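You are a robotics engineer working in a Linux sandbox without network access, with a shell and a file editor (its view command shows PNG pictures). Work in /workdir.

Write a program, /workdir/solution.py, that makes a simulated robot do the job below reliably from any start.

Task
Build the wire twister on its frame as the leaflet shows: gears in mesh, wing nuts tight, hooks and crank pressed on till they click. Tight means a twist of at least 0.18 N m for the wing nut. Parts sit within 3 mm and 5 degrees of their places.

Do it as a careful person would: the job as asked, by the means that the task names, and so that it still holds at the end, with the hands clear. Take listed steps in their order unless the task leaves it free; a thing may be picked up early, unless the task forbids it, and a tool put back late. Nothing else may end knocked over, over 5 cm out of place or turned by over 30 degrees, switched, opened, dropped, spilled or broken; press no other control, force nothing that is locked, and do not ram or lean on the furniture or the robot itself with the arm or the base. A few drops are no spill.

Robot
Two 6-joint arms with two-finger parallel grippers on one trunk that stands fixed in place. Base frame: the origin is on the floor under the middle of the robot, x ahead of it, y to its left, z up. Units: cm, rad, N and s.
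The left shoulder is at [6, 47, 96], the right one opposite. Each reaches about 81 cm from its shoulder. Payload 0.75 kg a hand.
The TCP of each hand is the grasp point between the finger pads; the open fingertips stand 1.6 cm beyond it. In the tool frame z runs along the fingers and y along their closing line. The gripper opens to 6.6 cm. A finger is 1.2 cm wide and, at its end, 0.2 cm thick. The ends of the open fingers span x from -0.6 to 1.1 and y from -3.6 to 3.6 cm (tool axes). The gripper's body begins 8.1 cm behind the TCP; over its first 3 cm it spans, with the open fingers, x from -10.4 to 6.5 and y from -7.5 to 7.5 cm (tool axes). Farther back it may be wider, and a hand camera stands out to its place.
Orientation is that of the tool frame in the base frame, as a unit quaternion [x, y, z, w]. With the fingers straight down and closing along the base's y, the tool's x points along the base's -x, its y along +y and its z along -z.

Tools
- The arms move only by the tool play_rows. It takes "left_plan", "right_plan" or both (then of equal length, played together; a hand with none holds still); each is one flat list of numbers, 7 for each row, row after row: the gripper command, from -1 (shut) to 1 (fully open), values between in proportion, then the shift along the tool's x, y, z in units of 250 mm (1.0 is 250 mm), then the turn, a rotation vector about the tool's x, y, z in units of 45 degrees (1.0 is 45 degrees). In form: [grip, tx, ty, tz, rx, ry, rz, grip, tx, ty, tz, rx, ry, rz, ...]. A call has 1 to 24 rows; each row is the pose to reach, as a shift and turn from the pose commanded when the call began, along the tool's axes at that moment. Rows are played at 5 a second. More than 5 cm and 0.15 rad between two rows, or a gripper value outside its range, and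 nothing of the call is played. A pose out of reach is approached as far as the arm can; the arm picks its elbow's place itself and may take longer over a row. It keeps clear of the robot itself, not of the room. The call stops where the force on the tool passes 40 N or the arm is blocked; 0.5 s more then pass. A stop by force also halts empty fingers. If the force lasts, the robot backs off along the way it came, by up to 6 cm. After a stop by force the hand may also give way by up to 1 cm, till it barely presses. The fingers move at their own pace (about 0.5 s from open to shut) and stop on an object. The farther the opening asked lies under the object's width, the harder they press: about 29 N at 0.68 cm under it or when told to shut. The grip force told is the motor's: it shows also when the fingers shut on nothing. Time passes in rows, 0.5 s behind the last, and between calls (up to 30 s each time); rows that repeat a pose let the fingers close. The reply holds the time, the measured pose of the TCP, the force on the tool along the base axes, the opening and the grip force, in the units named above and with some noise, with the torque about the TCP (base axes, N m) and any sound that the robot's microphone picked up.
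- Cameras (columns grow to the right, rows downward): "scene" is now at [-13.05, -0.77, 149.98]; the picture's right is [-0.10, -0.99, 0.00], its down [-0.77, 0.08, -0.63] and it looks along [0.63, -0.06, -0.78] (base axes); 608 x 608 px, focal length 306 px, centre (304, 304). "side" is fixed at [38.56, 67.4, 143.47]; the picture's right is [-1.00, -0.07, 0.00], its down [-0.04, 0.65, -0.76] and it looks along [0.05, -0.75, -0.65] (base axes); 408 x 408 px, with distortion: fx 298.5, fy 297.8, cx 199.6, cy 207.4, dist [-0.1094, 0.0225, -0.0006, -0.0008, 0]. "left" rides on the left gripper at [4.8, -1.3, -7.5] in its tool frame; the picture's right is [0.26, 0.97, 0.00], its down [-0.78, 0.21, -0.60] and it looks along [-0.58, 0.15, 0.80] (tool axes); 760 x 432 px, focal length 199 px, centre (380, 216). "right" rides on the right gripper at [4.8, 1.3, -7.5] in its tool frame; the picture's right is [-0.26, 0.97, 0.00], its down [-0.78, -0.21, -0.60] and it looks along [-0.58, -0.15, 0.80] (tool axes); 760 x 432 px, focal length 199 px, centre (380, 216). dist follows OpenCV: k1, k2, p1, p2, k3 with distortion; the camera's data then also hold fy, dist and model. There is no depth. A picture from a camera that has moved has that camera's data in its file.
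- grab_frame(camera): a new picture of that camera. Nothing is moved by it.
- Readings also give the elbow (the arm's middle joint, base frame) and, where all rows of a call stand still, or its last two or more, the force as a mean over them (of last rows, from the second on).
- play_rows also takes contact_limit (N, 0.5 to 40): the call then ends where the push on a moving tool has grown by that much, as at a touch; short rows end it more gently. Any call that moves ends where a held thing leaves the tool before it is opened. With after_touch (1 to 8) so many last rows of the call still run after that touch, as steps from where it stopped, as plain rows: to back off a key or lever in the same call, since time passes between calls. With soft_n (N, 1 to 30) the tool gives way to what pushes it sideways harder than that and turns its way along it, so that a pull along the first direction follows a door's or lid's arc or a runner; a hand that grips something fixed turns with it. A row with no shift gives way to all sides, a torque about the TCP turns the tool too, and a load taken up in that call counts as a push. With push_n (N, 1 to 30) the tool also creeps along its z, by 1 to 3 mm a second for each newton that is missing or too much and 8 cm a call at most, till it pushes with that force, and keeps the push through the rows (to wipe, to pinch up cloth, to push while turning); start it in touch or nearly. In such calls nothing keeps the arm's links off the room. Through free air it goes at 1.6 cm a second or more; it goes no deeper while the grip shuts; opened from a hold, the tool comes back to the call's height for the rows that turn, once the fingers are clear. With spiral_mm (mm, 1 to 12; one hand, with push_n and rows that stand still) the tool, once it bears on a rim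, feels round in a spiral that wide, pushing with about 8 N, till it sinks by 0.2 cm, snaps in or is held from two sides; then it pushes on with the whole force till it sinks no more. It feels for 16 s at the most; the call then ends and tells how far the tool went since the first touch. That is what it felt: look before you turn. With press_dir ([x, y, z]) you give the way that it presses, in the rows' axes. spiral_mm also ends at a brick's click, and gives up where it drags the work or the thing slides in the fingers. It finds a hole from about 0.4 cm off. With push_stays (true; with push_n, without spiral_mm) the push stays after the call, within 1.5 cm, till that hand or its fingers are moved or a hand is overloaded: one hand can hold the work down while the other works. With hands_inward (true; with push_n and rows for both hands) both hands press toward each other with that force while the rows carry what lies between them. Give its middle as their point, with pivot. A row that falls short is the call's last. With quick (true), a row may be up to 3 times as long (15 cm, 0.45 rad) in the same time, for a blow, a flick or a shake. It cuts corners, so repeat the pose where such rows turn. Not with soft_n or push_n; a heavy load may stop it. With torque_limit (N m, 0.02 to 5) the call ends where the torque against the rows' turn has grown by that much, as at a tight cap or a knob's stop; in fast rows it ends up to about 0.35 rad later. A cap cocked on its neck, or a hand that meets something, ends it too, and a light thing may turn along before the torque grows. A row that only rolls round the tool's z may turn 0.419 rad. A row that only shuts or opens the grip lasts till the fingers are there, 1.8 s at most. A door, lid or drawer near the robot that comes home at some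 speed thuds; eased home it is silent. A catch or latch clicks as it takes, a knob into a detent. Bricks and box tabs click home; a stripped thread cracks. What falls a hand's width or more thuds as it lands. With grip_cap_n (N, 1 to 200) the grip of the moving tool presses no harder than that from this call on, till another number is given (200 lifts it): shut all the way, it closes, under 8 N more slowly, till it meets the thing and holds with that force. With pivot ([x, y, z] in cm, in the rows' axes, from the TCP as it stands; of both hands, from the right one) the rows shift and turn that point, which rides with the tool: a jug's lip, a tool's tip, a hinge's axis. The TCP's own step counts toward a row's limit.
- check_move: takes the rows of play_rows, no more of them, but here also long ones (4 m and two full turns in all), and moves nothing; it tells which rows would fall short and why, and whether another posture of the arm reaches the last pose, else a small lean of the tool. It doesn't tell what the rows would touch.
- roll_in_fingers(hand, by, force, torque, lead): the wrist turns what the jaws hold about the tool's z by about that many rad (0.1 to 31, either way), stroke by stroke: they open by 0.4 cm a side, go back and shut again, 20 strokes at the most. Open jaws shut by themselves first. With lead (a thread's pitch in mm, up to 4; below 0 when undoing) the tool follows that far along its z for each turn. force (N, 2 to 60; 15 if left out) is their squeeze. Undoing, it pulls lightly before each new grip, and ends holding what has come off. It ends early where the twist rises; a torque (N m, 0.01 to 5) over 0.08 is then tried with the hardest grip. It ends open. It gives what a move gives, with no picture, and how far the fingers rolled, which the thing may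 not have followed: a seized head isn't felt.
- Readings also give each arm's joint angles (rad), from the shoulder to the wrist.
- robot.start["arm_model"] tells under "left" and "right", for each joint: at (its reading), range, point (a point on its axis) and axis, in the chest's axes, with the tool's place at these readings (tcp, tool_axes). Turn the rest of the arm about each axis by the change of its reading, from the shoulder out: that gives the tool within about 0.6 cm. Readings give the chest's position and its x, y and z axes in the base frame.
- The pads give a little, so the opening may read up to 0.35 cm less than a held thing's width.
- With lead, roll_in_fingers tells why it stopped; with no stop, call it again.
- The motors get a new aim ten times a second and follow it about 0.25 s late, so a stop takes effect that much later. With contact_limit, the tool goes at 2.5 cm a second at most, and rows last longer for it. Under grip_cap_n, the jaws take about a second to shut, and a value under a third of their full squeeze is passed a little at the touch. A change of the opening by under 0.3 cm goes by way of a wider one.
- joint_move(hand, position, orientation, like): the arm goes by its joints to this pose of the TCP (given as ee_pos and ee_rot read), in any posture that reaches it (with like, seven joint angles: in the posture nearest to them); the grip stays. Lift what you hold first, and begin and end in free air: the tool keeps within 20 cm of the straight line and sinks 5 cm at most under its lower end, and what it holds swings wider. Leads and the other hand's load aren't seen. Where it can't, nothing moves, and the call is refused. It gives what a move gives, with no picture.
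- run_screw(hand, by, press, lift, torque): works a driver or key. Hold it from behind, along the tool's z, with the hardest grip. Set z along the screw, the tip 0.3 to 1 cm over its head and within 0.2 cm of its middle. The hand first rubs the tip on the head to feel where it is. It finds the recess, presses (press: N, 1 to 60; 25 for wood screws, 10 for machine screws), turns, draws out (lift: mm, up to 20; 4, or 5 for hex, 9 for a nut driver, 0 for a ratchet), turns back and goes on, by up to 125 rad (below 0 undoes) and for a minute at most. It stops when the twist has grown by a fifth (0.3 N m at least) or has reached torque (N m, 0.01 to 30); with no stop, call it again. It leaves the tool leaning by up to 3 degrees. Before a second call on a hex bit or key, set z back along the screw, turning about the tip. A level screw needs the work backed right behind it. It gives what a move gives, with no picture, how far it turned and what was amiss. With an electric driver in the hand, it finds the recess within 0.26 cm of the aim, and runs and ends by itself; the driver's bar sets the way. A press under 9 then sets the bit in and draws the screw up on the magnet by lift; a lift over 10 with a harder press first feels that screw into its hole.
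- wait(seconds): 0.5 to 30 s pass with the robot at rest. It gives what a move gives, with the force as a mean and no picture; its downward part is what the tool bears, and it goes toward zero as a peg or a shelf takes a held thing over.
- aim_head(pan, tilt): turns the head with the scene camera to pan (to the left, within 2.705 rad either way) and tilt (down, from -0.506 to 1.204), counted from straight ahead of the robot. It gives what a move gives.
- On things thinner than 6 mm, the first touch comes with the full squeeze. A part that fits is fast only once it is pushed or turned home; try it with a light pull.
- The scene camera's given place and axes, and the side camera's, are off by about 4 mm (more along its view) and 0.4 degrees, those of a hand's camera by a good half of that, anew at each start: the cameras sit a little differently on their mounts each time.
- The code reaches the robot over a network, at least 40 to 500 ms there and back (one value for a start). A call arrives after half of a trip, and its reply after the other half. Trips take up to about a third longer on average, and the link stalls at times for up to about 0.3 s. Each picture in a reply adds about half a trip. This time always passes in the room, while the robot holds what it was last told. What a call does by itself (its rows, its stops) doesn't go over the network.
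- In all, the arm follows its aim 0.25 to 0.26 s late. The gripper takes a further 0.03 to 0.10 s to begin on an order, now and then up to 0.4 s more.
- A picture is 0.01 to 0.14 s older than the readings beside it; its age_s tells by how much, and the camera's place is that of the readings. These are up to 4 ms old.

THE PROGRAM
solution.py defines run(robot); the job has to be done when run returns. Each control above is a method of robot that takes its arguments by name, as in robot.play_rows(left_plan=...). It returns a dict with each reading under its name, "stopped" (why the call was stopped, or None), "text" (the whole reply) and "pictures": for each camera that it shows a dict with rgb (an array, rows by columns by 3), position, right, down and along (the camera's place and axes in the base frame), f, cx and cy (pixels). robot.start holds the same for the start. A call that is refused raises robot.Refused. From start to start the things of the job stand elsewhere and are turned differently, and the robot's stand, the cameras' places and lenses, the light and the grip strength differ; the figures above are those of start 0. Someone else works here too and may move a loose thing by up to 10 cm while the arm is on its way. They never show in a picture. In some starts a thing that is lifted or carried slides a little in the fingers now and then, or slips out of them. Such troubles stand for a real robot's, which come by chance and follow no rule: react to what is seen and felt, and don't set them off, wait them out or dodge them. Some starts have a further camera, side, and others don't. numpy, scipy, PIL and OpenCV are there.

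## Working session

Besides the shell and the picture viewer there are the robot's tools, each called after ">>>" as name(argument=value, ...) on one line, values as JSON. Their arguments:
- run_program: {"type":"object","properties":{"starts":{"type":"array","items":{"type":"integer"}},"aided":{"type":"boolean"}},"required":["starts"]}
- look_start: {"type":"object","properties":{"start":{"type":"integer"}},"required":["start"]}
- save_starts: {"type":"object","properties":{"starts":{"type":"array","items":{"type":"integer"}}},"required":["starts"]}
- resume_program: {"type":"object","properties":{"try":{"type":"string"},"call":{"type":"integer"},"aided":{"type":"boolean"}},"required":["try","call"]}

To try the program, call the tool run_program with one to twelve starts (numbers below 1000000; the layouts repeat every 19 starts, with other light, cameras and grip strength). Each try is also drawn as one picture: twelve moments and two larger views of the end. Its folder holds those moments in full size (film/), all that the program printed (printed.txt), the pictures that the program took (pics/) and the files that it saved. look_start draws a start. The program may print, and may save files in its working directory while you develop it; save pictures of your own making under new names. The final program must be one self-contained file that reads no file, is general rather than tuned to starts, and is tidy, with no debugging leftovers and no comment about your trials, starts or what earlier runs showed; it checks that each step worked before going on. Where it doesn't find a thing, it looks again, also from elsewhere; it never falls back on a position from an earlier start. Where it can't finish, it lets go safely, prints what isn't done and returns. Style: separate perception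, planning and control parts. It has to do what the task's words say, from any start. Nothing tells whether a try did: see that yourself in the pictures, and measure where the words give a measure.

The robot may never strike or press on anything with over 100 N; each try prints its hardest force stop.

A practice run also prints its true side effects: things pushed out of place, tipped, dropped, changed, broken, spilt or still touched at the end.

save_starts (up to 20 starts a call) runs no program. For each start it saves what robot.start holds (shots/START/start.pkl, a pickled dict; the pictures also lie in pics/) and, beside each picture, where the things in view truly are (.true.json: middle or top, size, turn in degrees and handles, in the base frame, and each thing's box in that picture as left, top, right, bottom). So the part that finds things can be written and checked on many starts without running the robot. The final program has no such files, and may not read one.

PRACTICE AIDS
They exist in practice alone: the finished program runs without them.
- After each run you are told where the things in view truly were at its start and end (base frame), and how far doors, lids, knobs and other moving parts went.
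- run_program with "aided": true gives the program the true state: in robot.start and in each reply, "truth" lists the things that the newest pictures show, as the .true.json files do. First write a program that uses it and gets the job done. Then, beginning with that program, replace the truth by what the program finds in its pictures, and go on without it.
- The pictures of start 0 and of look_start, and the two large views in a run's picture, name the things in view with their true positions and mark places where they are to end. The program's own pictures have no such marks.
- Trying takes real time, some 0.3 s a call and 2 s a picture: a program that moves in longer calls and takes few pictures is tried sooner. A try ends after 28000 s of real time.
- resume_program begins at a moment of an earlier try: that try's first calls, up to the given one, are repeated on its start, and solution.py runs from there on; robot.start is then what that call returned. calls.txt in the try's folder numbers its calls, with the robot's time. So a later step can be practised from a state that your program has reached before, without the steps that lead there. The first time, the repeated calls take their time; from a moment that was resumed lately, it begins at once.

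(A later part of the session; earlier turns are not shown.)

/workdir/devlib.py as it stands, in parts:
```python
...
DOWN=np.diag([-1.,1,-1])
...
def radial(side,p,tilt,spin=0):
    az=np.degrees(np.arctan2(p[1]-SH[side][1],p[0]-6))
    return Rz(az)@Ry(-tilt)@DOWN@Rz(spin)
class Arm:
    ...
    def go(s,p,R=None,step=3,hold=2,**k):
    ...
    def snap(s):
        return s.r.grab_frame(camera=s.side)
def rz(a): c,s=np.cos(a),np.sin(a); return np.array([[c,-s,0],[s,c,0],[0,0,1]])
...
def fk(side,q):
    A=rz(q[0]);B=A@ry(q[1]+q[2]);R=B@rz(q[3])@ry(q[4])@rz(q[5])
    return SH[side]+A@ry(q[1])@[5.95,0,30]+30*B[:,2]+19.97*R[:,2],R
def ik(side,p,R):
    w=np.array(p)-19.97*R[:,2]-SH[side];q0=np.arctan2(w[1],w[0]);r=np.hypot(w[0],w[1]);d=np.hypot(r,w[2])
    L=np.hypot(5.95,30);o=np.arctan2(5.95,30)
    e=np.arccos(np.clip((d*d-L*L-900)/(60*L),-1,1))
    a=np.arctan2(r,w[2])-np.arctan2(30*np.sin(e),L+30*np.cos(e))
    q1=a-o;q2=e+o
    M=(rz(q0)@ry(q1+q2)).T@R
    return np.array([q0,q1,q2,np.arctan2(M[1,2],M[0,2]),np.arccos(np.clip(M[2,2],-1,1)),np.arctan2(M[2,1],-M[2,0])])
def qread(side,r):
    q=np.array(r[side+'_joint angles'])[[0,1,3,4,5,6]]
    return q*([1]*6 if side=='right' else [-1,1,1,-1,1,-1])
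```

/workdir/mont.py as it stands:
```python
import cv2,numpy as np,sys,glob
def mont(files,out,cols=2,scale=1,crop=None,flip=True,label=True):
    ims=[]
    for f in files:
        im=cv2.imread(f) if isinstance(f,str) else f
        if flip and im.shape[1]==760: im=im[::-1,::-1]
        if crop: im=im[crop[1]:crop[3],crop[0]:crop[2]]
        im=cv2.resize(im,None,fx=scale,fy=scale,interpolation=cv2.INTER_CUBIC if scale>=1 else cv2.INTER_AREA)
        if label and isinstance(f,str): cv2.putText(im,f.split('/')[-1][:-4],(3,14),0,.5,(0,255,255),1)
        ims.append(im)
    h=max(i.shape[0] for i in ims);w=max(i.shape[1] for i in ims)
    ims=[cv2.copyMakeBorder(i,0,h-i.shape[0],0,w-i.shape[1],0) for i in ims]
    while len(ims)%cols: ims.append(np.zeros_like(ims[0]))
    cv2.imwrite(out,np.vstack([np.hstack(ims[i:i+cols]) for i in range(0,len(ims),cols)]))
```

View /workdir/v/b.png

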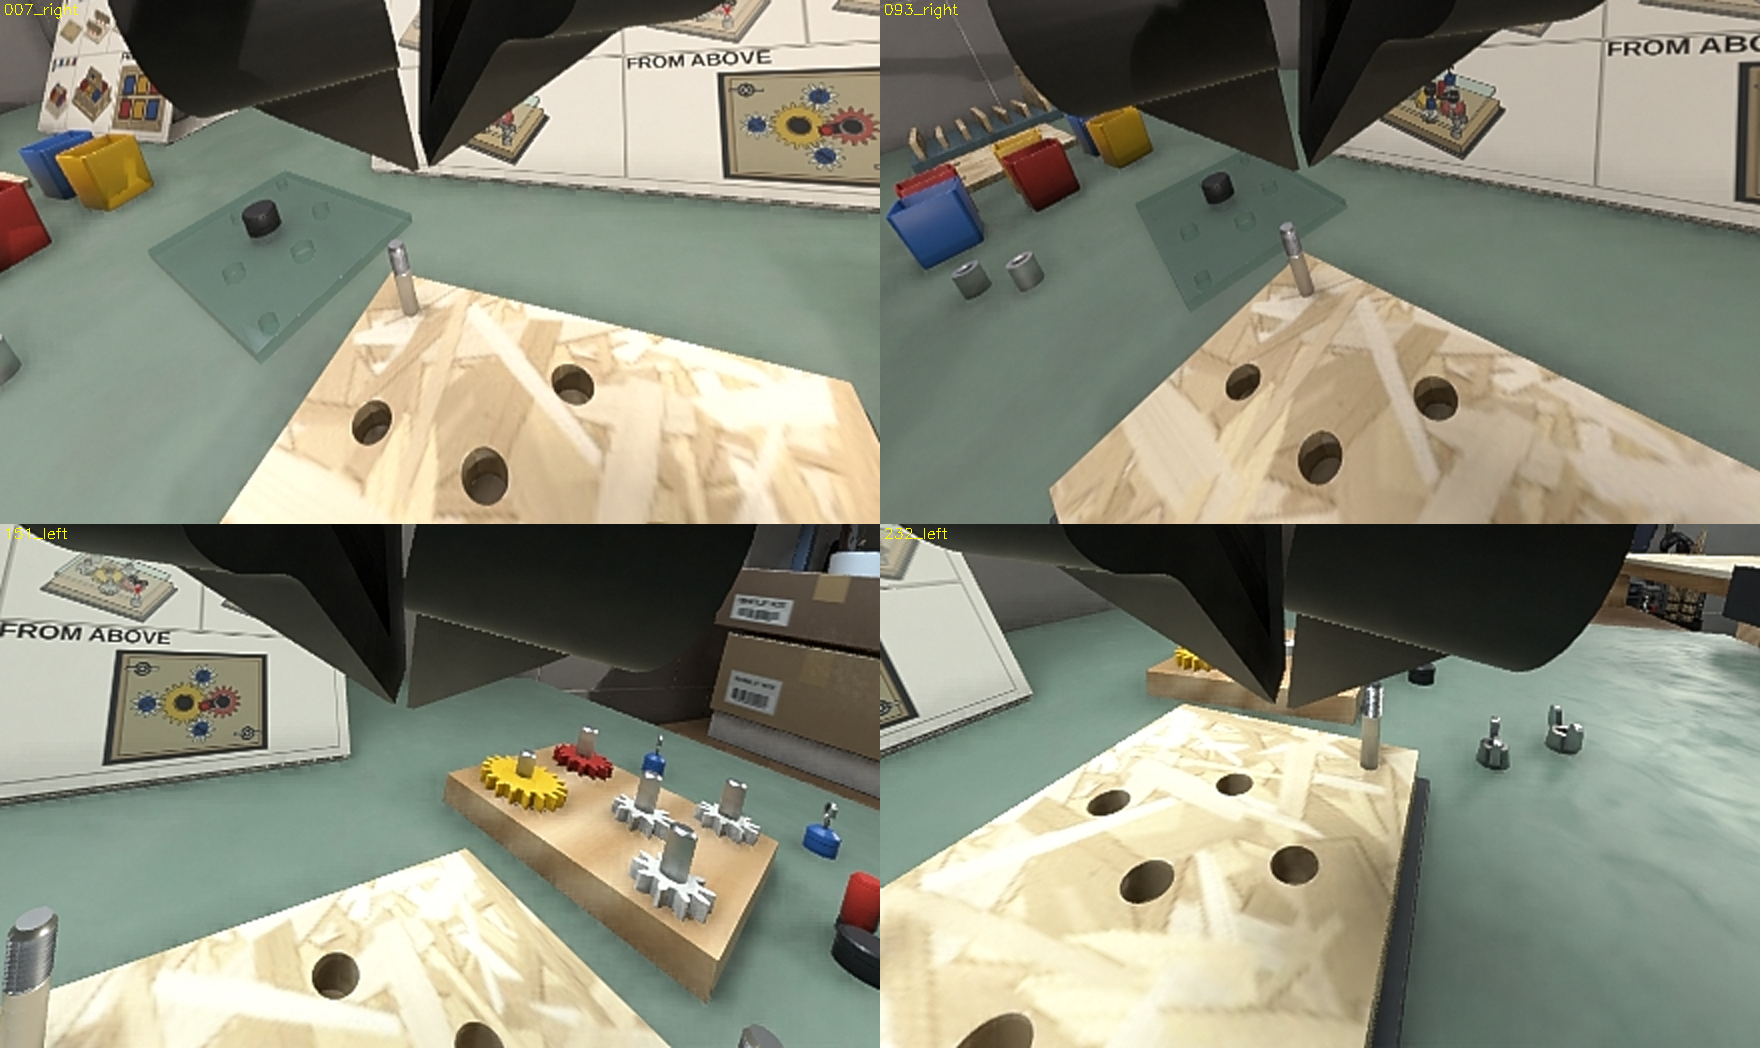

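```bash
cd /workdir && cat > fitlib.py <<'E'
import numpy as np, cv2, glob, pickle, json
from scipy.spatial.transform import Rotation as Rot
from scipy.optimize import least_squares
from devlib import *
def rot(v): return cv2.Rodrigues(np.asarray(v,float))[0]
def cam_of(p):
    R=np.column_stack([p['right'],p['down'],p['along']]);U,_,V=np.linalg.svd(R)
    return np.array(p['position'],float),U@V
def proj(P,c,R,f=198.8,cx=380,cy=216):
    Q=(P-c)@R; return np.stack([f*Q[...,0]/Q[...,2]+cx,f*Q[...,1]/Q[...,2]+cy],-1)
def samp(im,uv):
    sh=uv.shape[:-1];u=uv.reshape(-1,1,2).astype('f4') if uv.ndim!=3 else uv.astype('f4')
    o=cv2.remap(im,u[...,0]-.5,u[...,1]-.5,cv2.INTER_LINEAR,borderMode=cv2.BORDER_REPLICATE)
    return o.reshape(sh+im.shape[2:])
def circ(c,r,n=24):
    a=np.arange(n)*2*np.pi/n;d=np.stack([np.cos(a),np.sin(a),0*a],1)
    return np.array(c)+r*d,d
def edges(g,uv,nr,W):
    t=np.arange(-W-1,W+1.01,.5)
    pr=samp(g,uv[:,None]+t[None,:,None]*nr[:,None])
    d=pr[:,2:]-pr[:,:-2];t=t[1:-1]
    k=np.clip(d.argmax(1),1,len(t)-2);i=np.arange(len(k))
    a,b,c=d[i,k-1],d[i,k],d[i,k+1]
    return t[k]+.25*np.clip((a-c)/np.minimum(a-2*b+c,-1e-6),-2,2),b,pr
def load(run):
    L=pickle.load(open(run+'/log.pkl','rb'))
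    F={s:sorted(glob.glob(run+f'/pics/*_{s}.png'),key=lambda f:int(f.split('/')[-1].split('_')[0])) for s in('left','right')}
    for d in L:
        if 'pic' in d: d['file']=F[d['side']][d['n']]
    return L
E
cat > /tmp/ba.py <<'E'
import sys;sys.path.insert(0,'/workdir')
from fitlib import *
from mont import mont
G0=dict(x0=-6.8,x1=6.8,y0=-10.1,y1=7.3,r=.72)
C=np.array([57,-3.6,76.4])
H=np.array([[0,0,0],[0,4.2,0],[3.637,-2.1,0],[-3.637,-2.1,0],[0,-4.8,0]])
def model(g,Hh=H):
    P=[];N=[];K=[]
    for i,h in enumerate(Hh):
        p,d=circ(h,g['r']);P+=[p];N+=[d];K+=[i]*len(p)
    s=np.linspace(.04,.96,30)
    for k,(a,b,n) in enumerate((((g['x0'],g['y0']),(g['x0'],g['y1']),(1,0)),((g['x1'],g['y0']),(g['x1'],g['y1']),(-1,0)),((g['x0'],g['y0']),(g['x1'],g['y0']),(0,1)),((g['x0'],g['y1']),(g['x1'],g['y1']),(0,-1)))):
        P+=[np.c_[np.outer(1-s,a)+np.outer(s,b),0*s]];N+=[np.tile(n+(0,),(30,1))];K+=[5+k]*30
    return np.vstack(P)+C,np.vstack(N).astype(float),np.array(K)
def normals(P,N,c,R):
    T=np.cross([0,0,1],N);uv=proj(P,c,R);t=proj(P+.01*T,c,R)-uv;n=np.stack([t[:,1],-t[:,0]],1);n/=np.linalg.norm(n,axis=1)[:,None]
    n*=np.sign(((proj(P+.01*N,c,R)-uv)*n).sum(1))[:,None];return uv,n
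def fit(d,g):
    im=cv2.imread(d['file']).astype('f4');gr=cv2.GaussianBlur(im[...,2],(0,0),.6)
    c0,R0=cam_of(d['pic']);P,N,K=model(g)
    if 'c' in d: c,R=d['c'],d['R']
    else:
        best=-1e9;gb=cv2.GaussianBlur(gr,(0,0),1.5)
        ring=np.vstack([circ(h+C,1.2,8)[0] for h in H]);inn=np.vstack([circ(h+C,.35,8)[0] for h in H])
        dx,dy=np.meshgrid(np.arange(-3,3,.15),np.arange(-3,3,.15));D=np.stack([dx.ravel(),dy.ravel(),0*dx.ravel()],1)
        a=proj(ring[None]-D[:,None],c0,R0);b=proj(inn[None]-D[:,None],c0,R0)
        ok=(b[...,1]>0)&(a[...,1]>0)
        sc=(np.clip(samp(gb,a)-samp(gb,b),-30,100)*ok).sum(1)
        c,R=c0+D[sc.argmax()],R0
    for W in (10,8,5,3,2,2) if 'c' not in d else (3,2):
        uv,n=normals(P,N,c,R);t,s,pr=edges(gr,uv,n,W)
        ok=(s>15)&(uv[:,1]>3)&(uv[:,0]>3)&(uv[:,0]<757)&(pr[:,-1]>120)&((uv[:,1]<170))
        if W>5: ok&=(K<5)|(W<10)
        m=uv+t[:,None]*n
        f=lambda x:np.r_[((proj(P[ok],c0+x[:3],rot(x[3:])@R0)-m[ok])*n[ok]).sum(1),x[:3]/1.5*.3,x[3:]/.08*.3]
        x=least_squares(f,np.r_[c-c0,Rot.from_matrix(R@R0.T).as_rotvec()],loss='cauchy',f_scale=W/5).x
        c,R=c0+x[:3],rot(x[3:])@R0
    d.update(c=c,R=R,ok=ok,m=m,nn=n,res=f(x)[:-6],c0=c0,R0=R0,nh=sum(ok[K==i].sum()>16 for i in range(5)),nl=sum(ok[K==i].sum()>8 for i in range(5,9)))
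if __name__=='__main__':
  Ls={st:load(f'runs/007_start{st}') for st in(0,2)}
  D=[d for L in Ls.values() for d in L if 'pic' in d]
  g=dict(G0)
  for it in range(3):
    for d in D: fit(d,g)
    good=[d for d in D if d['nh']>=4 and d['nl']>=2]
    keys=list(g)
    def res(y):
        gg=dict(zip(keys,y));P,N,K=model(gg);out=[]
        for d in good:
            ok=d['ok']
            f=lambda x:((proj(P[ok],d['c']+x[:3],rot(x[3:])@d['R'])-d['m'][ok])*d['nn'][ok]).sum(1)
            r=f(np.zeros(6));J=np.column_stack([(f(e*1e-5)-r)/1e-5 for e in np.eye(6)]);w=1/np.sqrt(1+(d['res']/.5)**2)
            x=np.linalg.lstsq(J*w[:,None],-r*w,rcond=None)[0];out.append((r+J@x)*w)
        return np.concatenate(out)
    s=least_squares(res,list(g.values()),diff_step=1e-4);g=dict(zip(keys,s.x));print(len(good),{k:round(float(v),3) for k,v in g.items()},np.sqrt(np.mean(s.fun**2)))
  pickle.dump(Ls,open('/tmp/Ls.pkl','wb'))
  ims=[]
  for d in D[::15]:
    im=cv2.imread(d['file']);P,N,K=model(g)
    for (u,v),o in zip(proj(P,d['c'],d['R']),d['ok']): cv2.circle(im,(int(u),int(v)),1,(0,0,255) if o else (255,0,0),-1)
    ims.append(im)
  mont(ims,'v/a.png',4,crop=(150,200,610,432))
  np.set_printoptions(precision=2)
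  for st,L in Ls.items():
    for d in L:
      if 'pic' in d and d['tag']=='rand' and d['nh']>=4 and st==0: print(d['side'],d['nh'],d['nl'],round(np.median(abs(d['res'])),2),d['c']-d['c0'],np.degrees(Rot.from_matrix(d['R']@d['R0'].T).as_rotvec()),np.degrees(Rot.from_matrix(d['R0'].T@d['R']).as_rotvec()))
E
python3 /tmp/ba.py
```

```text
48 {'x0': -6.6, 'x1': 6.564, 'y0': -10.149, 'y1': 7.211, 'r': 0.711} 0.16131485983308635
51 {'x0': -6.53, 'x1': 6.531, 'y0': -10.156, 'y1': 7.196, 'r': 0.71} 0.16153809203299666
51 {'x0': -6.516, 'x1': 6.527, 'y0': -10.157, 'y1': 7.194, 'r': 0.709} 0.16424015827812885
right 5 2 0.09 [ 0.16 -0.09 -0.33] [-2.76 -0.75  1.38] [-0.2   0.56 -3.12]
right 5 3 0.11 [ 0.29 -0.31 -0.19] [-2.66 -0.4   1.71] [ 1.63  0.61 -2.68]
right 4 3 0.14 [ 0.11 -0.01 -0.37] [-2.76 -0.79  1.21] [-0.47  0.84 -2.96]
right 5 3 0.12 [ 0.3  -0.25 -0.37] [-2.58 -1.4   1.21] [-0.16  1.09 -2.97]
right 4 3 0.12 [ 0.15 -0.2  -0.42] [-2.65 -0.77  1.72] [ 0.21  0.44 -3.22]
right 4 3 0.11 [ 0.24 -0.06 -0.45] [-2.07 -0.54  2.53] [ 1.35  2.56 -1.62]
right 4 3 0.09 [ 0.15 -0.06 -0.37] [-2.79 -0.76  1.11] [-0.46  0.49 -3.03]
right 5 2 0.1 [ 0.14 -0.15 -0.25] [-2.77 -0.47  1.51] [ 0.35  0.3  -3.16]
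right 4 1 0.11 [ 0.1  -0.22 -0.55] [-2.7  -0.7   1.66] [ 1.07  1.17 -2.83]
right 4 3 0.1 [ 0.4  -0.28 -0.21] [-2.55 -0.45  1.93] [ 1.83  0.75 -2.55]
left 5 4 0.08 [ 0.86 -0.57 -0.53] [ 2.11 -0.61  0.19] [0.01 0.98 1.98]
left 5 3 0.14 [ 0.74 -0.75 -0.44] [ 1.93 -0.35 -0.53] [ 0.61 -0.22  1.92]
left 4 3 0.11 [ 0.95 -0.62 -0.38] [ 1.71 -0.75 -0.13] [-0.53 -0.11  1.79]
left 5 4 0.11 [ 0.67 -0.71 -0.54] [ 2.04 -0.08 -0.83] [ 1.05 -0.13  1.93]
left 4 3 0.11 [ 0.26 -0.77 -0.57] [ 2.19  0.25 -1.22] [ 2.15 -1.05  0.8 ]
left 4 3 0.14 [ 0.61 -0.73 -0.54] [ 2.15 -0.05 -0.57] [1.09 0.21 1.92]
left 5 3 0.1 [ 0.87 -0.62 -0.45] [ 1.86 -0.59 -0.15] [0.   0.21 1.94]
left 5 3 0.11 [ 0.78 -0.6  -0.52] [ 2.08 -0.38 -0.09] [0.39 0.61 1.99]
left 5 4 0.12 [ 0.43 -0.85 -0.54] [ 2.03  0.27 -1.41] [ 1.86 -0.63  1.52]
left 5 4 0.1 [ 0.76 -0.69 -0.53] [ 2.05 -0.44 -0.47] [0.7  0.18 2.03]
left 4 3 0.09 [ 0.6  -0.72 -0.53] [ 2.16  0.03 -0.91] [ 1.38 -0.02  1.9 ]
left 5 4 0.11 [ 0.39 -0.89 -0.51] [ 1.83  0.34 -1.58] [ 1.73 -1.38  1.03]
left 4 3 0.11 [ 0.76 -0.66 -0.58] [ 2.35 -0.43 -0.19] [0.4  1.01 2.14]
```

View /workdir/v/a.png

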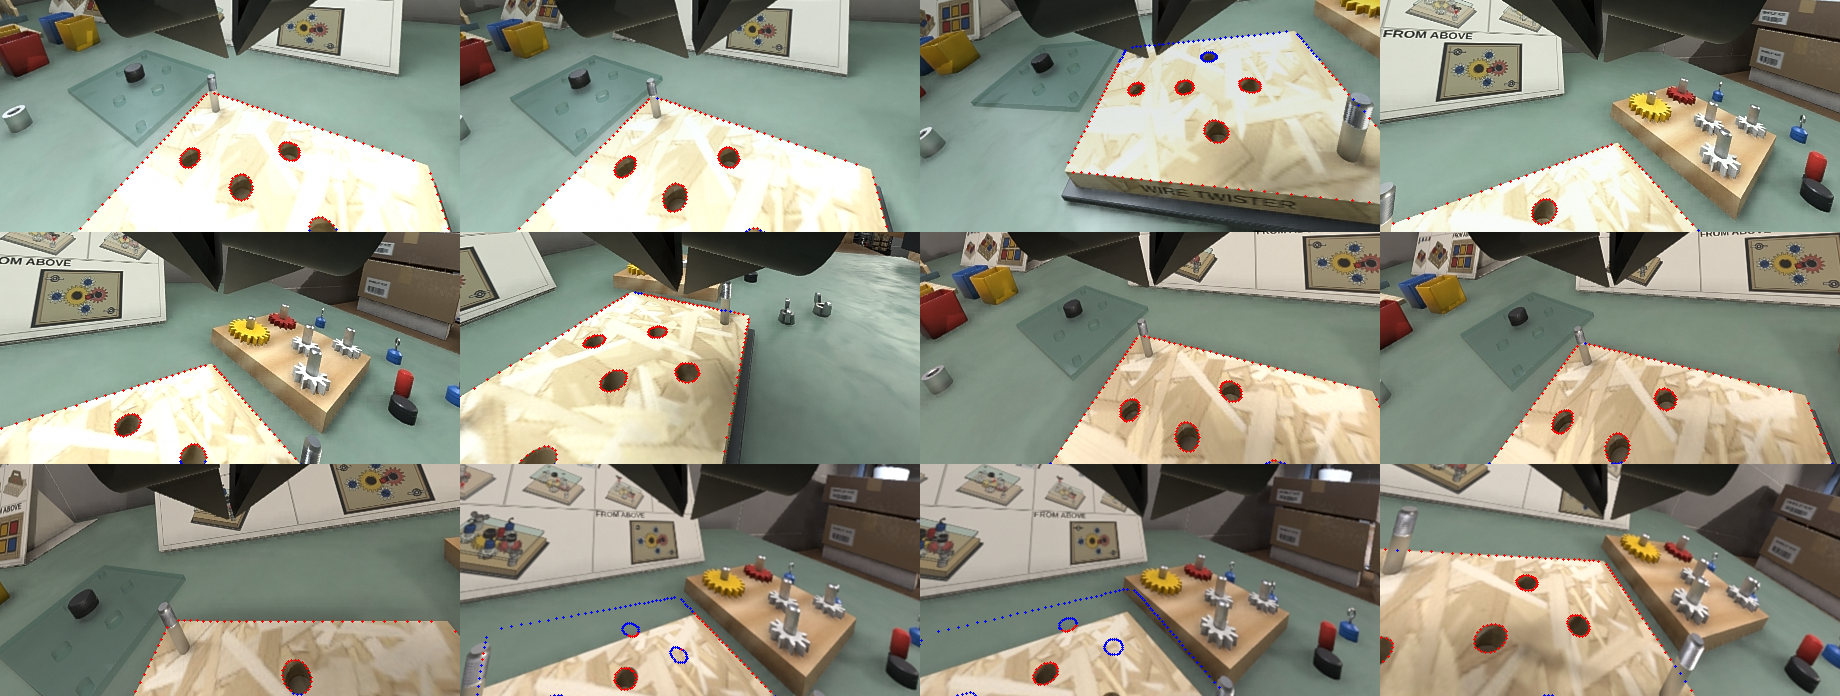

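```bash
cd /workdir && cat > /tmp/cal.py <<'E'
import sys;sys.path.insert(0,'/workdir');sys.path.insert(0,'/tmp')
from fitlib import *
import ba
np.set_printoptions(precision=2,suppress=True,linewidth=200)
Ls=pickle.load(open('/tmp/Ls.pkl','rb'))
g={'x0': -6.52, 'x1': 6.52, 'y0': -10.157, 'y1': 7.194, 'r': 0.709}
P,N,K=ba.model(g)
def mount(d):
    q=qread(d['side'],d);p,R=fk(d['side'],q);c,Rc=cam_of(d['pic']);return R.T@(c-p),R.T@Rc
for st,L in Ls.items():
  for side in('right','left'):
    D=[d for d in L if 'pic' in d and d['side']==side]
    M=[mount(d) for d in D];mc=np.median([m[0] for m in M],0);mR=Rot.from_matrix([m[1] for m in M]).mean().as_matrix()
    print(st,side,'mount',mc,np.std([m[0] for m in M],0),mR.T.round(4).tolist())
    for d in D:
        c,Rc=cam_of(d['pic']);R=Rc@mR.T;d['q']=ik(side,c-R@mc,R)
    def cam(d,x):
        p,R=fk(side,d['q']+x[:6]);return p+R@(mc+x[6:9]),R@rot(x[9:12])@mR
    for it in range(2):
        G=[d for d in D if d['nh']+d['nl']>=(7 if it==0 else 5) and np.median(abs(d['res']))<.25]
        def f(x):
            o=[]
            for d in G:
                c,R=cam(d,x);ok=d['ok']
                o.append((((proj((P[ok]-ba.C)*(1+x[15])+ba.C+x[12:15],c,R))-d['m'][ok])*d['nn'][ok]).sum(1)/5)
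            return np.concatenate(o+[x[:6]/.03*.1,x[6:9]/.25*.1,x[9:12]/.005*.1,x[12:15]*.1/.5])
        x=least_squares(f,np.zeros(16),loss='cauchy',f_scale=.2).x
        if it==0:
            for d in D:
                c,R=cam(d,x);d['c']=c-x[12:15];d['R']=R;ba.fit(d,g);ba.fit(d,g)
    print(len(G),'off',np.degrees(x[:6]),'mount',x[6:9],np.degrees(x[9:12]),'frame',x[12:15],'scale',x[15]*100)
    for d in G:
        c,R=cam(d,x);c2=(d['c']-ba.C)*(1+x[15])+ba.C+x[12:15];tc=-mR.T@mc
        e=(c2+d['R']@tc)-(c+R@tc);A=rz(d['q'][0])
        d['e']=np.r_[A.T@e*10,np.degrees(A.T@Rot.from_matrix(d['R']@R.T).as_rotvec())]
        if st==0 and side=='right':print(' ',d['tag'],d['nh'],d['nl'],d['e'],((d['q']-ik(side,d['cp'],d['cR']))*1000).round(0))
    print(' std',np.std([d['e'] for d in G if d['tag']=='rand'],0),np.std([d['e'] for d in G if d['tag']=='step'],0))
pickle.dump(Ls,open('/tmp/Ls2.pkl','wb'))
E
python3 /tmp/cal.py
```

```text
0 right mount [ 4.74  1.26 -7.44] [0.04 0.04 0.03] [[-0.2568, 0.9665, -0.0009], [-0.7744, -0.2062, -0.5982], [-0.5783, -0.1529, 0.8014]]
40 off [ 0.5   0.18  0.01 -1.79  1.   -0.85] mount [ 0.33  0.1  -0.51] [ 0.2   0.17 -0.03] frame [-0.88 -0.08  0.13] scale 1.268173978440192
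  start 3 2 [-0.26  0.19 -0.26 -0.08 -0.13 -0.05] [ -4.   6.  15. -18.  11.   3.]
  step 3 2 [-0.16  0.39 -0.17 -0.12 -0.11 -0.11] [ -3.   8.  12. -24.   7.   8.]
  step 3 2 [-0.28 -0.16  0.02 -0.03 -0.11 -0.06] [ -4.   4.  20. -18.  -5.   1.]
  step 4 3 [-0.16 -0.05  0.2  -0.04 -0.08 -0.05] [ -5.   9.  16. -19.   2.   2.]
  step 4 3 [-0.13 -0.07 -0.16 -0.04 -0.11 -0.05] [ -6.   5.  23. -20.  -8.   2.]
  step 4 3 [ 0.03 -0.04 -0.17 -0.04 -0.06 -0.04] [ -5.  10.  12. -19.   4.   3.]
  step 4 3 [-0.15  0.08  0.1  -0.07 -0.04 -0.02] [  2.  19.   2. -21.   7.   4.]
  step 4 3 [-0.01 -0.04 -0.06 -0.06 -0.05 -0.04] [  1.  26.  -2. -24.   7.   4.]
  step 4 3 [-0.03  0.12 -0.09 -0.07 -0.03 -0.03] [ -0.  34.   9. -19.  -1.   0.]
  step 4 3 [-0.23  0.3   0.1  -0.06 -0.06 -0.02] [  4.  39.   6. -29.   6.   8.]
  step 4 3 [-0.18  0.13 -0.09 -0.07 -0.05  0.  ] [  5.  43.   2. -32.   8.  15.]
  step 4 3 [-0.15  0.28 -0.13 -0.05 -0.07 -0.06] [  2.  41.   7. -22.  -0.   4.]
  step 3 3 [-0.27  0.44 -0.29 -0.07 -0.09 -0.03] [ -0.  45.   0. -21.  10.   3.]
  step 3 3 [-0.13  0.26 -0.15 -0.08 -0.12 -0.02] [  4.  46.   2. -22.   8.   8.]
  step 3 2 [ 0.12  0.44 -0.31 -0.1  -0.09 -0.06] [  4.  43.   6. -26.   2.   7.]
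  step 3 2 [-0.07  0.19  0.01 -0.13 -0.14 -0.05] [  2.  41.   5. -23.   2.   8.]
  step 3 2 [-0.31  0.46 -0.2  -0.09 -0.11 -0.1 ] [ -3.  32.  16. -29.  -2.  11.]
  step 3 2 [-0.19  0.39 -0.04 -0.09 -0.15 -0.11] [ -4.  23.  18. -20.  -3.   1.]
  step 3 2 [-0.04  0.14  0.08 -0.11 -0.12 -0.09] [ -3.  15.  25. -22. -10.   3.]
  step 3 2 [-0.32  0.09 -0.04 -0.07 -0.17 -0.07] [ -8.   7.  24. -15.  -6.  -3.]
  step 3 2 [-0.04  0.42 -0.06 -0.15 -0.14 -0.12] [ -5.   9.  14. -25.  -2.   7.]
  rand 3 3 [-0.28  0.07  0.29 -0.09 -0.09 -0.03] [ -6.   9.   6. -19.  -3.   7.]
  rand 2 3 [ 0.23  0.1   0.01 -0.11  0.22  0.01] [ -1.   5.  18. -25.  -6.   7.]
  rand 5 2 [-0.01  0.41 -0.09 -0.12 -0.09 -0.07] [ -3.   7.  20. -19.  -2.   3.]
  rand 3 2 [-0.08  0.23  0.15 -0.11  0.04 -0.1 ] [ -0.  10.  10. -22.  -3.   6.]
  rand 5 3 [ 0.   -0.05  0.34 -0.03  0.05 -0.04] [ -1.  17.  -9. -18.  12.   2.]
  rand 3 2 [-0.07  0.14 -0.24 -0.09 -0.05 -0.09] [  1.  15.  -3. -14.  13.  -1.]
  rand 4 3 [-0.3   0.23 -0.02 -0.04 -0.04 -0.01] [ -4.  50.  -9. -10.   5.  -7.]
  rand 5 3 [-0.14 -0.05 -0.11 -0.05 -0.05  0.08] [ -2.  20.  10. -31.  10.  19.]
  rand 4 3 [ 0.03  0.29 -0.36 -0.13 -0.11 -0.03] [  1.  34.  28. -25.  -5.   9.]
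  rand 4 3 [ 0.26  0.23  0.04 -0.08  0.07  0.09] [ -3.  39.   0. -25.  -6.   4.]
  rand 3 3 [ 0.08  0.01  0.02 -0.05  0.1   0.06] [ -4.  33.   1. -23.  -7.   9.]
  rand 4 3 [ 0.05  0.02  0.06 -0.08 -0.06 -0.03] [ -2.  26.  11. -20.   2.   5.]
  rand 2 3 [ 0.32 -0.03 -0.1  -0.07  0.13 -0.13] [ -2.   8.  15. -19.  -5.  -0.]
  rand 5 2 [-0.2  -0.04  0.09 -0.12 -0.06 -0.09] [ -6.  42.   2. -16.   6.  10.]
  rand 2 3 [ 0.14  0.28  0.09 -0.14 -0.08 -0.08] [ -0.   4.  11. -26.  19.  10.]
  rand 3 2 [-0.    0.08  0.03 -0.04  0.03  0.07] [ -3.  34.   5. -22.   3.   2.]
  rand 4 1 [ 0.31 -0.21 -0.28 -0.05 -0.05 -0.05] [ -4.  34.   4. -58.   3.  40.]
  rand 4 3 [ 0.35  0.25 -0.04 -0.06  0.1  -0.08] [  2.  36.  25. -18. -11.   7.]
  rand 3 2 [-0.1   0.01  0.17 -0.11 -0.01 -0.05] [ -1.   5.  18. -29.   3.   6.]
 std [0.19 0.15 0.17 0.03 0.09 0.06] [0.11 0.19 0.13 0.03 0.04 0.03]
0 left mount [ 4.74 -1.29 -7.39] [0.04 0.04 0.03] [[0.2561, 0.9667, -0.0008], [-0.7753, 0.2049, -0.5975], [-0.5774, 0.1536, 0.8019]]
14 off [-0.76  0.09  0.13  2.47  1.03 -1.17] mount [-0.31 -0.2   0.27] [ 0.04  0.21 -0.  ] frame [-0.91  0.14  0.11] scale 1.3110806264127242
 std [0.13 0.1  0.15 0.06 0.03 0.05] nan
2 right mount [ 4.73  1.28 -7.42] [0.04 0.04 0.03] [[-0.2571, 0.9664, 0.0017], [-0.7751, -0.2052, -0.5976], [-0.5771, -0.155, 0.8018]]
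33 off [-0.13  0.22 -0.45 -0.15  1.23  2.34] mount [ 0.23 -0.11 -0.14] [-0.31  0.24  0.06] frame [-0.55 -0.13  0.15] scale 1.3134801746053706
 std [0.22 0.16 0.23 0.06 0.13 0.04] [0.15 0.09 0.18 0.03 0.04 0.02]
2 left mount [ 4.7  -1.26 -7.36] [0.05 0.05 0.03] [[0.2561, 0.9667, 0.0019], [-0.7744, 0.2063, -0.5981], [-0.5785, 0.1516, 0.8014]]
15 off [-0.07  0.37  0.09 -0.21 -3.46  2.08] mount [ 0.42 -0.07 -0.38] [-0.05  0.16  0.04] frame [ 0.52 -0.34 -0.14] scale 1.9086747929616774
 std [0.18 0.33 0.29 0.07 0.06 0.08] nan
numpy/_core/_methods.py:222: RuntimeWarning: Degrees of freedom <= 0 for slice
  ret = _var(a, axis=axis, dtype=dtype, out=out, ddof=ddof,
numpy/_core/_methods.py:180: RuntimeWarning: invalid value encountered in divide
  arrmean = um.true_divide(arrmean, div, out=arrmean,
numpy/_core/_methods.py:214: RuntimeWarning: invalid value encountered in scalar divide
  ret = ret.dtype.type(ret / rcount)
```

```bash
cd /workdir
cat > prog.py <<'E'
LOG=[]
def rec(A,tag):
    d={k:v for k,v in A.last.items() if k not in('pictures','text')}
    d.update(side=A.side,tag=tag,cp=A.p.copy(),cR=A.R.copy())
    LOG.append(d)
def run(robot):
    try: main(robot)
    finally: pickle.dump(LOG,open("log.pkl","wb"))
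def main(robot):
    Arm.show=lambda s:None
    L=Arm(robot,'left');A=Arm(robot,'right')
    L.go([35,35,100],DOWN);A.go([35,-35,100],DOWN)
    A.g=-.5
    c=[56,-4,86]
    A.go([45,-20,95],radial(A.side,[45,-20],15))
    A.go(c,radial(A.side,c,30));rec(A,'start')
    q0=ik(A.side,A.p,A.R);B=rz(q0[0])
    for ax,tag in((1,'lat'),(0,'rad'),(2,'up')):
        A.go(A.p-B[:,ax]*1.5);A.go(A.p+B[:,ax]*1.5,step=.5);rec(A,tag+'0')
        for i in range(14):
            A.go(A.p+B[:,ax]*.03,hold=0);rec(A,tag)
    for i in range(6):
        A.go(A.p,hold=0);rec(A,'same')
    A.go(A.p-[0,0,3],step=.3)
    for i in range(14):
        A.go(A.p-[0,0,.1],hold=0);rec(A,'down')
    for i in range(4):
        A.last=robot.wait(seconds=1);rec(A,'wait')
    print(robot.check_move(right_plan=[0,0,0,0.001,0,0,0])['text'])
    for op in (1,.5,0,-.5,-1):
        A.g=op;A.go(A.p);A.snap();rec(A,'op')
E
cat devlib.py prog.py > solution.py; cat > /tmp/a.py <<'E'
import sys;sys.path.insert(0,'/workdir')
from devlib import *
np.set_printoptions(precision=1,suppress=True,linewidth=200)
L=pickle.load(open(sys.argv[1]+'/log.pkl','rb'))
side='right'
for i,d in enumerate(L):
    qc=ik(side,d['cp'],d['cR']);q=qread(side,d);B=rz(qc[0])
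    print(d['tag'],B.T@(d[side+'_ee_pos']-L[0]['cp'])*10,B.T@(d[side+'_ee_pos']-d['cp'])*10,((q-qc)*1000).round(0), B.T@d['right_ft_force'])
E
```

```text
(no output)
```

>>> run_program(starts=[2])

```text
start 2: the program ran to its end; ended at 107 s after 88 calls; force stops 0; side effects: none; picture: runs/008_start2/film.png
truly, at the start (base frame, cm): flanged bush middle [35.9, 26.0, 75.5], turned -80.0 degrees; flanged bush middle [36.8, 21.1, 75.5], turned -80.0 degrees; flanged bush middle [37.6, 16.2, 75.5], turned -80.0 degrees; flanged bush middle [38.5, 11.2, 75.5], turned -80.0 degrees; flanged bush middle [39.4, 6.3, 75.5], turned -80.0 degrees; large gear middle [66.8, -22.1, 76.6], turned -89.0 degrees; small gear middle [57.0, -20.8, 77.0], turned -89.0 degrees; small gear middle [60.4, -26.5, 77.0], turned -89.0 degrees; small gear middle [57.1, -32.4, 77.0], turned -89.0 degrees; crank gear middle [66.9, -30.9, 77.0], turned -89.0 degrees; spacer sleeve middle [48.8, 28.0, 75.1], turned -67.0 degrees; spacer sleeve middle [52.0, 24.1, 75.1], turned -69.0 degrees; gear cover middle [65.6, 15.9, 75.2], turned -102.0 degrees; wing nut middle [41.8, -15.8, 75.0], turned -50.0 degrees; wing nut middle [42.0, -30.8, 75.0], turned -152.0 degrees; wire hook middle [49.3, -41.9, 76.1], turned -117.0 degrees
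truly, at the end (base frame, cm): flanged bush middle [35.9, 26.0, 75.5], turned -80.0 degrees; flanged bush middle [36.8, 21.1, 75.5], turned -80.0 degrees; flanged bush middle [37.6, 16.2, 75.5], turned -80.0 degrees; flanged bush middle [38.5, 11.2, 75.5], turned -80.0 degrees; flanged bush middle [39.4, 6.3, 75.5], turned -80.0 degrees; large gear middle [66.8, -22.1, 76.6], turned -89.0 degrees; small gear middle [57.0, -20.8, 77.0], turned -89.0 degrees; small gear middle [60.4, -26.5, 77.0], turned -89.0 degrees; small gear middle [57.1, -32.4, 77.0], turned -89.0 degrees; crank gear middle [66.9, -30.9, 77.0], turned -89.0 degrees; spacer sleeve middle [48.8, 28.0, 75.1], turned -67.0 degrees; spacer sleeve middle [52.0, 24.1, 75.1], turned -69.0 degrees; gear cover middle [65.6, 15.9, 75.2], turned -102.0 degrees; wing nut middle [41.8, -15.8, 75.0], turned -50.0 degrees; wing nut middle [42.0, -30.8, 75.0], turned -152.0 degrees; wire hook middle [49.3, -41.9, 76.1], turned -117.0 degrees
every row is in reach
```

```bash
cd /workdir && python3 /tmp/a.py runs/008_start2
```

```text
start [-0.2 -1.6 -0.1] [-0.2 -1.6 -0.1] [-3.  1. -3.  2.  5. -2.] [-17.8  -0.1   1.3]
lat0 [ 0.4 -1.   0.1] [ 0.4 -1.   0.1] [ -1.   4. -10.   3.  11.  -5.] [-7.2  0.1  0.9]
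lat [ 0.4 -1.   0. ] [ 0.4 -1.3  0. ] [ -2.   4. -10.   3.  11.  -6.] [-6.9 -0.1  1. ]
lat [ 0.5 -1.   0. ] [ 0.5 -1.6  0. ] [ -2.   4. -10.   4.  11.  -6.] [-6.6 -0.6  1. ]
lat [ 0.5 -1.  -0.1] [ 0.5 -1.9 -0.1] [ -3.   4. -10.   4.  11.  -7.] [-5.9 -0.1  1.3]
lat [ 0.5 -0.7 -0.3] [ 0.5 -1.9 -0.3] [ -3.   4. -10.   3.  11.  -5.] [ 1.3 -1.1  2.3]
lat [ 0.5 -0.5 -0.4] [ 0.5 -2.  -0.4] [ -4.   6. -10.   4.  11.  -6.] [ 0.4 -1.4  1.2]
lat [ 0.5 -0.5 -0.6] [ 0.5 -2.3 -0.6] [ -3.   6. -10.   4.  11.  -6.] [ 2.6 -0.9  1.2]
lat [ 0.1  0.7 -0.7] [ 0.1 -1.4 -0.7] [ -2.   6. -10.   3.   9.  -3.] [-6.3  0.3  0.6]
lat [ 0.1  0.9 -0.8] [ 0.1 -1.5 -0.8] [ -3.   6. -10.   3.   9.  -4.] [-6.6 -0.6  2.2]
lat [ 0.1  0.9 -0.8] [ 0.1 -1.8 -0.8] [ -3.   6. -10.   3.   9.  -5.] [-5.7 -0.3  1.2]
lat [ 0.4  1.  -0.9] [ 0.3 -2.  -0.9] [ -4.   6. -10.   4.   9.  -4.] [ 3.3 -0.6  1.9]
lat [ 0.3  1.1 -1.1] [ 0.3 -2.2 -1.1] [ -4.   6. -10.   4.   9.  -5.] [3.7 0.3 1.6]
lat [ 0.3  1.2 -1.5] [ 0.2 -2.4 -1.5] [ -5.   6. -10.   2.   9.  -6.] [ 2.1 -0.2  1.6]
lat [ 0.4  2.2 -1.5] [ 0.4 -1.7 -1.5] [ -3.   6. -10.   3.   9.  -4.] [-6.9 -0.3  2.4]
lat [ 0.4  2.2 -1.6] [ 0.4 -2.  -1.6] [ -4.   6. -10.   3.   9.  -5.] [-5.6 -0.4  1. ]
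rad0 [-0.5  2.6  0.3] [-0.6 -1.6  0.3] [-2. -1. -1.  2.  5. -3.] [-17.6  -0.2   0.9]
rad [-0.4  2.6  0.4] [-0.7 -1.6  0.4] [-2. -2.  2.  2.  4. -3.] [-16.2  -0.2   0.7]
rad [-0.1  2.6  0.1] [-0.7 -1.6  0.1] [-2. -2.  0.  2.  5. -3.] [-18.2  -0.6   0.8]
rad [ 0.9  2.9 -0.2] [ 0.  -1.3 -0.2] [-2.  2. -3.  2.  7. -3.] [-17.7   0.4  -0.6]
rad [ 1.   3.  -0.1] [-0.2 -1.2 -0.1] [-2.  0. -2.  2.  6. -3.] [-16.7  -0.3   0.2]
rad [1.1 3.  0. ] [-0.4 -1.2  0. ] [-2. -1.  0.  2.  5. -3.] [-15.9  -0.2   0.5]
rad [ 1.8  3.  -0.6] [ 0.  -1.2 -0.6] [-2.  3. -8.  2.  8. -3.] [-17.6  -1.1   0.9]
rad [ 2.   3.  -0.5] [-0.1 -1.1 -0.5] [-2.  3. -5.  2.  7. -3.] [-17.   -0.8   0.5]
rad [ 2.1  3.1 -0.5] [-0.3 -1.1 -0.5] [-2.  2. -3.  2.  6. -3.] [-16.4   0.7   0.8]
rad [ 2.3  3.1 -1. ] [-0.4 -1.  -1. ] [-2.  2. -2.  2.  6. -3.] [-17.7   0.4   0. ]
rad [ 2.6  3.1 -1.1] [-0.5 -1.1 -1.1] [-2.  3. -4.  2.  6. -3.] [-17.2  -0.8   0. ]
rad [ 2.7  3.1 -1.1] [-0.6 -1.1 -1.1] [-2.  1. -1.  2.  5. -3.] [-17.2  -0.4   0.5]
rad [ 3.6  2.9 -1. ] [-0.  -1.2 -1. ] [-2.  3. -6.  2.  7. -3.] [-18.4  -0.8   0.1]
rad [ 3.7  3.  -1. ] [-0.2 -1.2 -1. ] [-2.  3. -3.  2.  6. -3.] [-16.8  -1.4   1.5]
rad [ 4.7  3.4 -0.6] [ 0.4 -0.8 -0.6] [-2.  5. -9.  2.  9. -3.] [-19.2   0.3   0.1]
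up0 [  3.    3.2 -10.6] [ -1.2  -1.  -10.6] [-2. 21. -9.  2.  9. -3.] [-8.8 -0.3 -2.2]
up [  3.1   3.3 -10.3] [ -1.1  -0.9 -10.6] [-2. 19. -9.  2.  9. -3.] [-7.6 -0.2 -1.9]
up [  3.    3.2 -10.1] [ -1.2  -1.  -10.7] [ -2.  20. -11.   2.  10.  -3.] [-7.7 -0.2 -2.5]
up [ 3.1  3.3 -9.8] [ -1.1  -0.9 -10.7] [ -2.  20. -10.   2.   9.  -3.] [-9.4 -0.7 -2.3]
up [ 3.3  3.5 -9.4] [ -0.9  -0.7 -10.6] [ -2.  20. -12.   2.   9.  -3.] [-9.2 -0.1 -2.6]
up [ 3.3  3.5 -9. ] [ -0.9  -0.7 -10.5] [ -2.  21. -12.   2.  10.  -3.] [-9.4 -0.4 -2.9]
up [ 3.2  3.3 -8.7] [ -1.1  -0.8 -10.5] [ -2.  21. -12.   2.  10.  -3.] [-9.   0.2 -1.9]
up [ 3.3  3.3 -8.3] [ -0.9  -0.8 -10.4] [ -2.  21. -14.   2.  11.  -3.] [-9.7  0.5 -2.3]
up [ 3.7  3.3 -7.8] [ -0.6  -0.9 -10.2] [ -2.  22. -13.   2.  11.  -3.] [-8.7 -0.2 -2.6]
up [ 3.8  3.3 -7.5] [ -0.4  -0.9 -10.2] [ -2.  22. -13.   2.  10.  -3.] [-8.  -0.3 -2.7]
up [ 4.   3.5 -6.2] [-0.2 -0.6 -9.2] [ -2.  22. -18.   2.  13.  -3.] [-10.5  -0.6  -1.6]
up [ 4.2  3.5 -5.8] [-0.1 -0.6 -9.1] [ -2.  23. -17.   2.  13.  -3.] [-1.7 -1.2 -1.8]
up [ 4.2  3.5 -5.7] [-0.1 -0.6 -9.3] [ -1.  23. -17.   2.  12.  -3.] [ 7.3  0.1 -0.4]
up [ 4.4  3.5 -5.9] [ 0.1 -0.7 -9.8] [ -1.  23. -16.   2.  11.  -3.] [ 2.8 -1.4 -2.6]
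up [ 4.4  3.5 -5.7] [ 0.1 -0.7 -9.9] [ -1.  23. -16.   2.  10.  -3.] [ 2.9 -0.2 -2.4]
same [ 4.4  3.6 -5.6] [ 0.2 -0.6 -9.8] [ -1.  23. -16.   2.  10.  -3.] [ 4.  -0.2 -1.7]
same [ 4.4  3.6 -5.4] [ 0.2 -0.6 -9.6] [ -1.  23. -16.   2.  11.  -3.] [ 3.   0.3 -1.6]
same [ 4.4  3.6 -4.8] [ 0.2 -0.6 -9. ] [ -1.  23. -16.   2.  11.  -3.] [ 2.7 -0.7 -0.2]
same [ 4.4  3.6 -4.7] [ 0.2 -0.6 -8.9] [ -1.  23. -16.   2.  11.  -3.] [ 2.8  0.6 -2.6]
same [ 4.4  3.6 -4.5] [ 0.2 -0.6 -8.7] [ -1.  23. -16.   2.  11.  -3.] [ 3.3 -0.2 -0.8]
same [ 4.5  3.5 -4.4] [ 0.3 -0.7 -8.6] [ -1.  23. -18.   2.  11.  -3.] [ 2.6  0.2 -1.7]
down [  6.4   3.3 -22.7] [ 2.2 -0.9  4.1] [ -2.   6. -26.   0.  19.  -3.] [-5.  -0.8  3. ]
down [  6.8   3.2 -23.2] [ 2.6 -0.9  4.6] [ -2.   5. -27.   0.  20.  -3.] [-1.7 -0.3  2.3]
down [  6.9   3.5 -25. ] [ 2.7 -0.7  3.8] [ -2.   7. -25.   0.  18.  -3.] [-2.8  0.2  3.9]
down [  6.9   3.2 -26.2] [ 2.7 -0.9  3.6] [ -2.   7. -26.   0.  20.  -3.] [-4.7 -0.4  3.2]
down [  7.4   3.3 -26.5] [ 3.1 -0.9  4.3] [ -2.   5. -27.   0.  19.  -3.] [-1.5  0.1  3.2]
down [  7.1   3.4 -28. ] [ 2.8 -0.8  3.8] [ -2.   6. -27.   0.  21.  -3.] [-5.9 -0.   3. ]
down [  7.3   3.3 -28.8] [ 3.1 -0.8  4. ] [ -2.   6. -28.   0.  20.  -3.] [-3.1  0.2  3.5]
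down [  7.1   3.5 -29.6] [ 2.8 -0.6  4.2] [ -2.   7. -29.   0.  22.  -3.] [-2.6 -0.4  3.1]
down [  7.4   3.2 -31. ] [ 3.2 -1.   3.8] [ -2.   9. -29.   1.  21.  -4.] [-2.2 -0.7  4. ]
down [  7.1   3.4 -32.3] [ 2.8 -0.8  3.5] [ -2.   9. -30.   1.  21.  -4.] [-2.4  0.3  3.4]
down [  7.4   3.4 -32.8] [ 3.1 -0.8  4. ] [ -2.   8. -30.   1.  21.  -4.] [-2.3 -0.1  3.5]
down [  7.2   3.4 -34.3] [ 3.  -0.8  3.5] [ -2.   8. -29.   1.  21.  -4.] [-3.5  0.   2.7]
down [  7.6   3.4 -34.4] [ 3.4 -0.7  4.4] [ -2.   8. -30.   1.  22.  -4.] [-1.2  0.3  3.1]
down [  7.8   3.4 -35.6] [ 3.5 -0.7  4.2] [ -2.   8. -30.   1.  20.  -4.] [-0.9  0.1  3.3]
wait [  7.4   3.3 -36.4] [ 3.2 -0.8  3.4] [ -2.   8. -30.   1.  20.  -4.] [-2.  -0.1  3.4]
wait [  7.4   3.3 -36.9] [ 3.1 -0.9  2.9] [ -1.  10. -28.   1.  20.  -4.] [-1.8 -0.1  3. ]
wait [  7.2   3.3 -37.4] [ 3.  -0.9  2.4] [ -1.  10. -28.   1.  18.  -4.] [-2.5 -0.4  2.9]
wait [  7.    3.3 -37.8] [ 2.8 -0.9  2. ] [ -1.  10. -28.   1.  18.  -4.] [-2.   0.   2.1]
op [  5.9   3.3 -40.4] [ 1.7 -0.9 -0.6] [ -1.  13. -28.   1.  24.  -4.] [-3.8  0.2  2.4]
op [  5.9   3.3 -40.6] [ 1.7 -0.9 -0.8] [ -1.  13. -28.   1.  24.  -4.] [-5.5  0.2  2.1]
op [  5.9   3.3 -40.8] [ 1.7 -0.9 -1. ] [ -1.  15. -28.   1.  24.  -4.] [-5.7 -0.7  1.6]
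op [  6.2   3.6 -40.9] [ 2.  -0.6 -1.1] [ -1.  15. -28.   1.  22.  -4.] [-6.1 -0.1  2.3]
op [  6.2   3.6 -41. ] [ 2.  -0.6 -1.2] [ -1.  15. -30.   1.  22.  -4.] [-6.4 -0.2  1.2]
```

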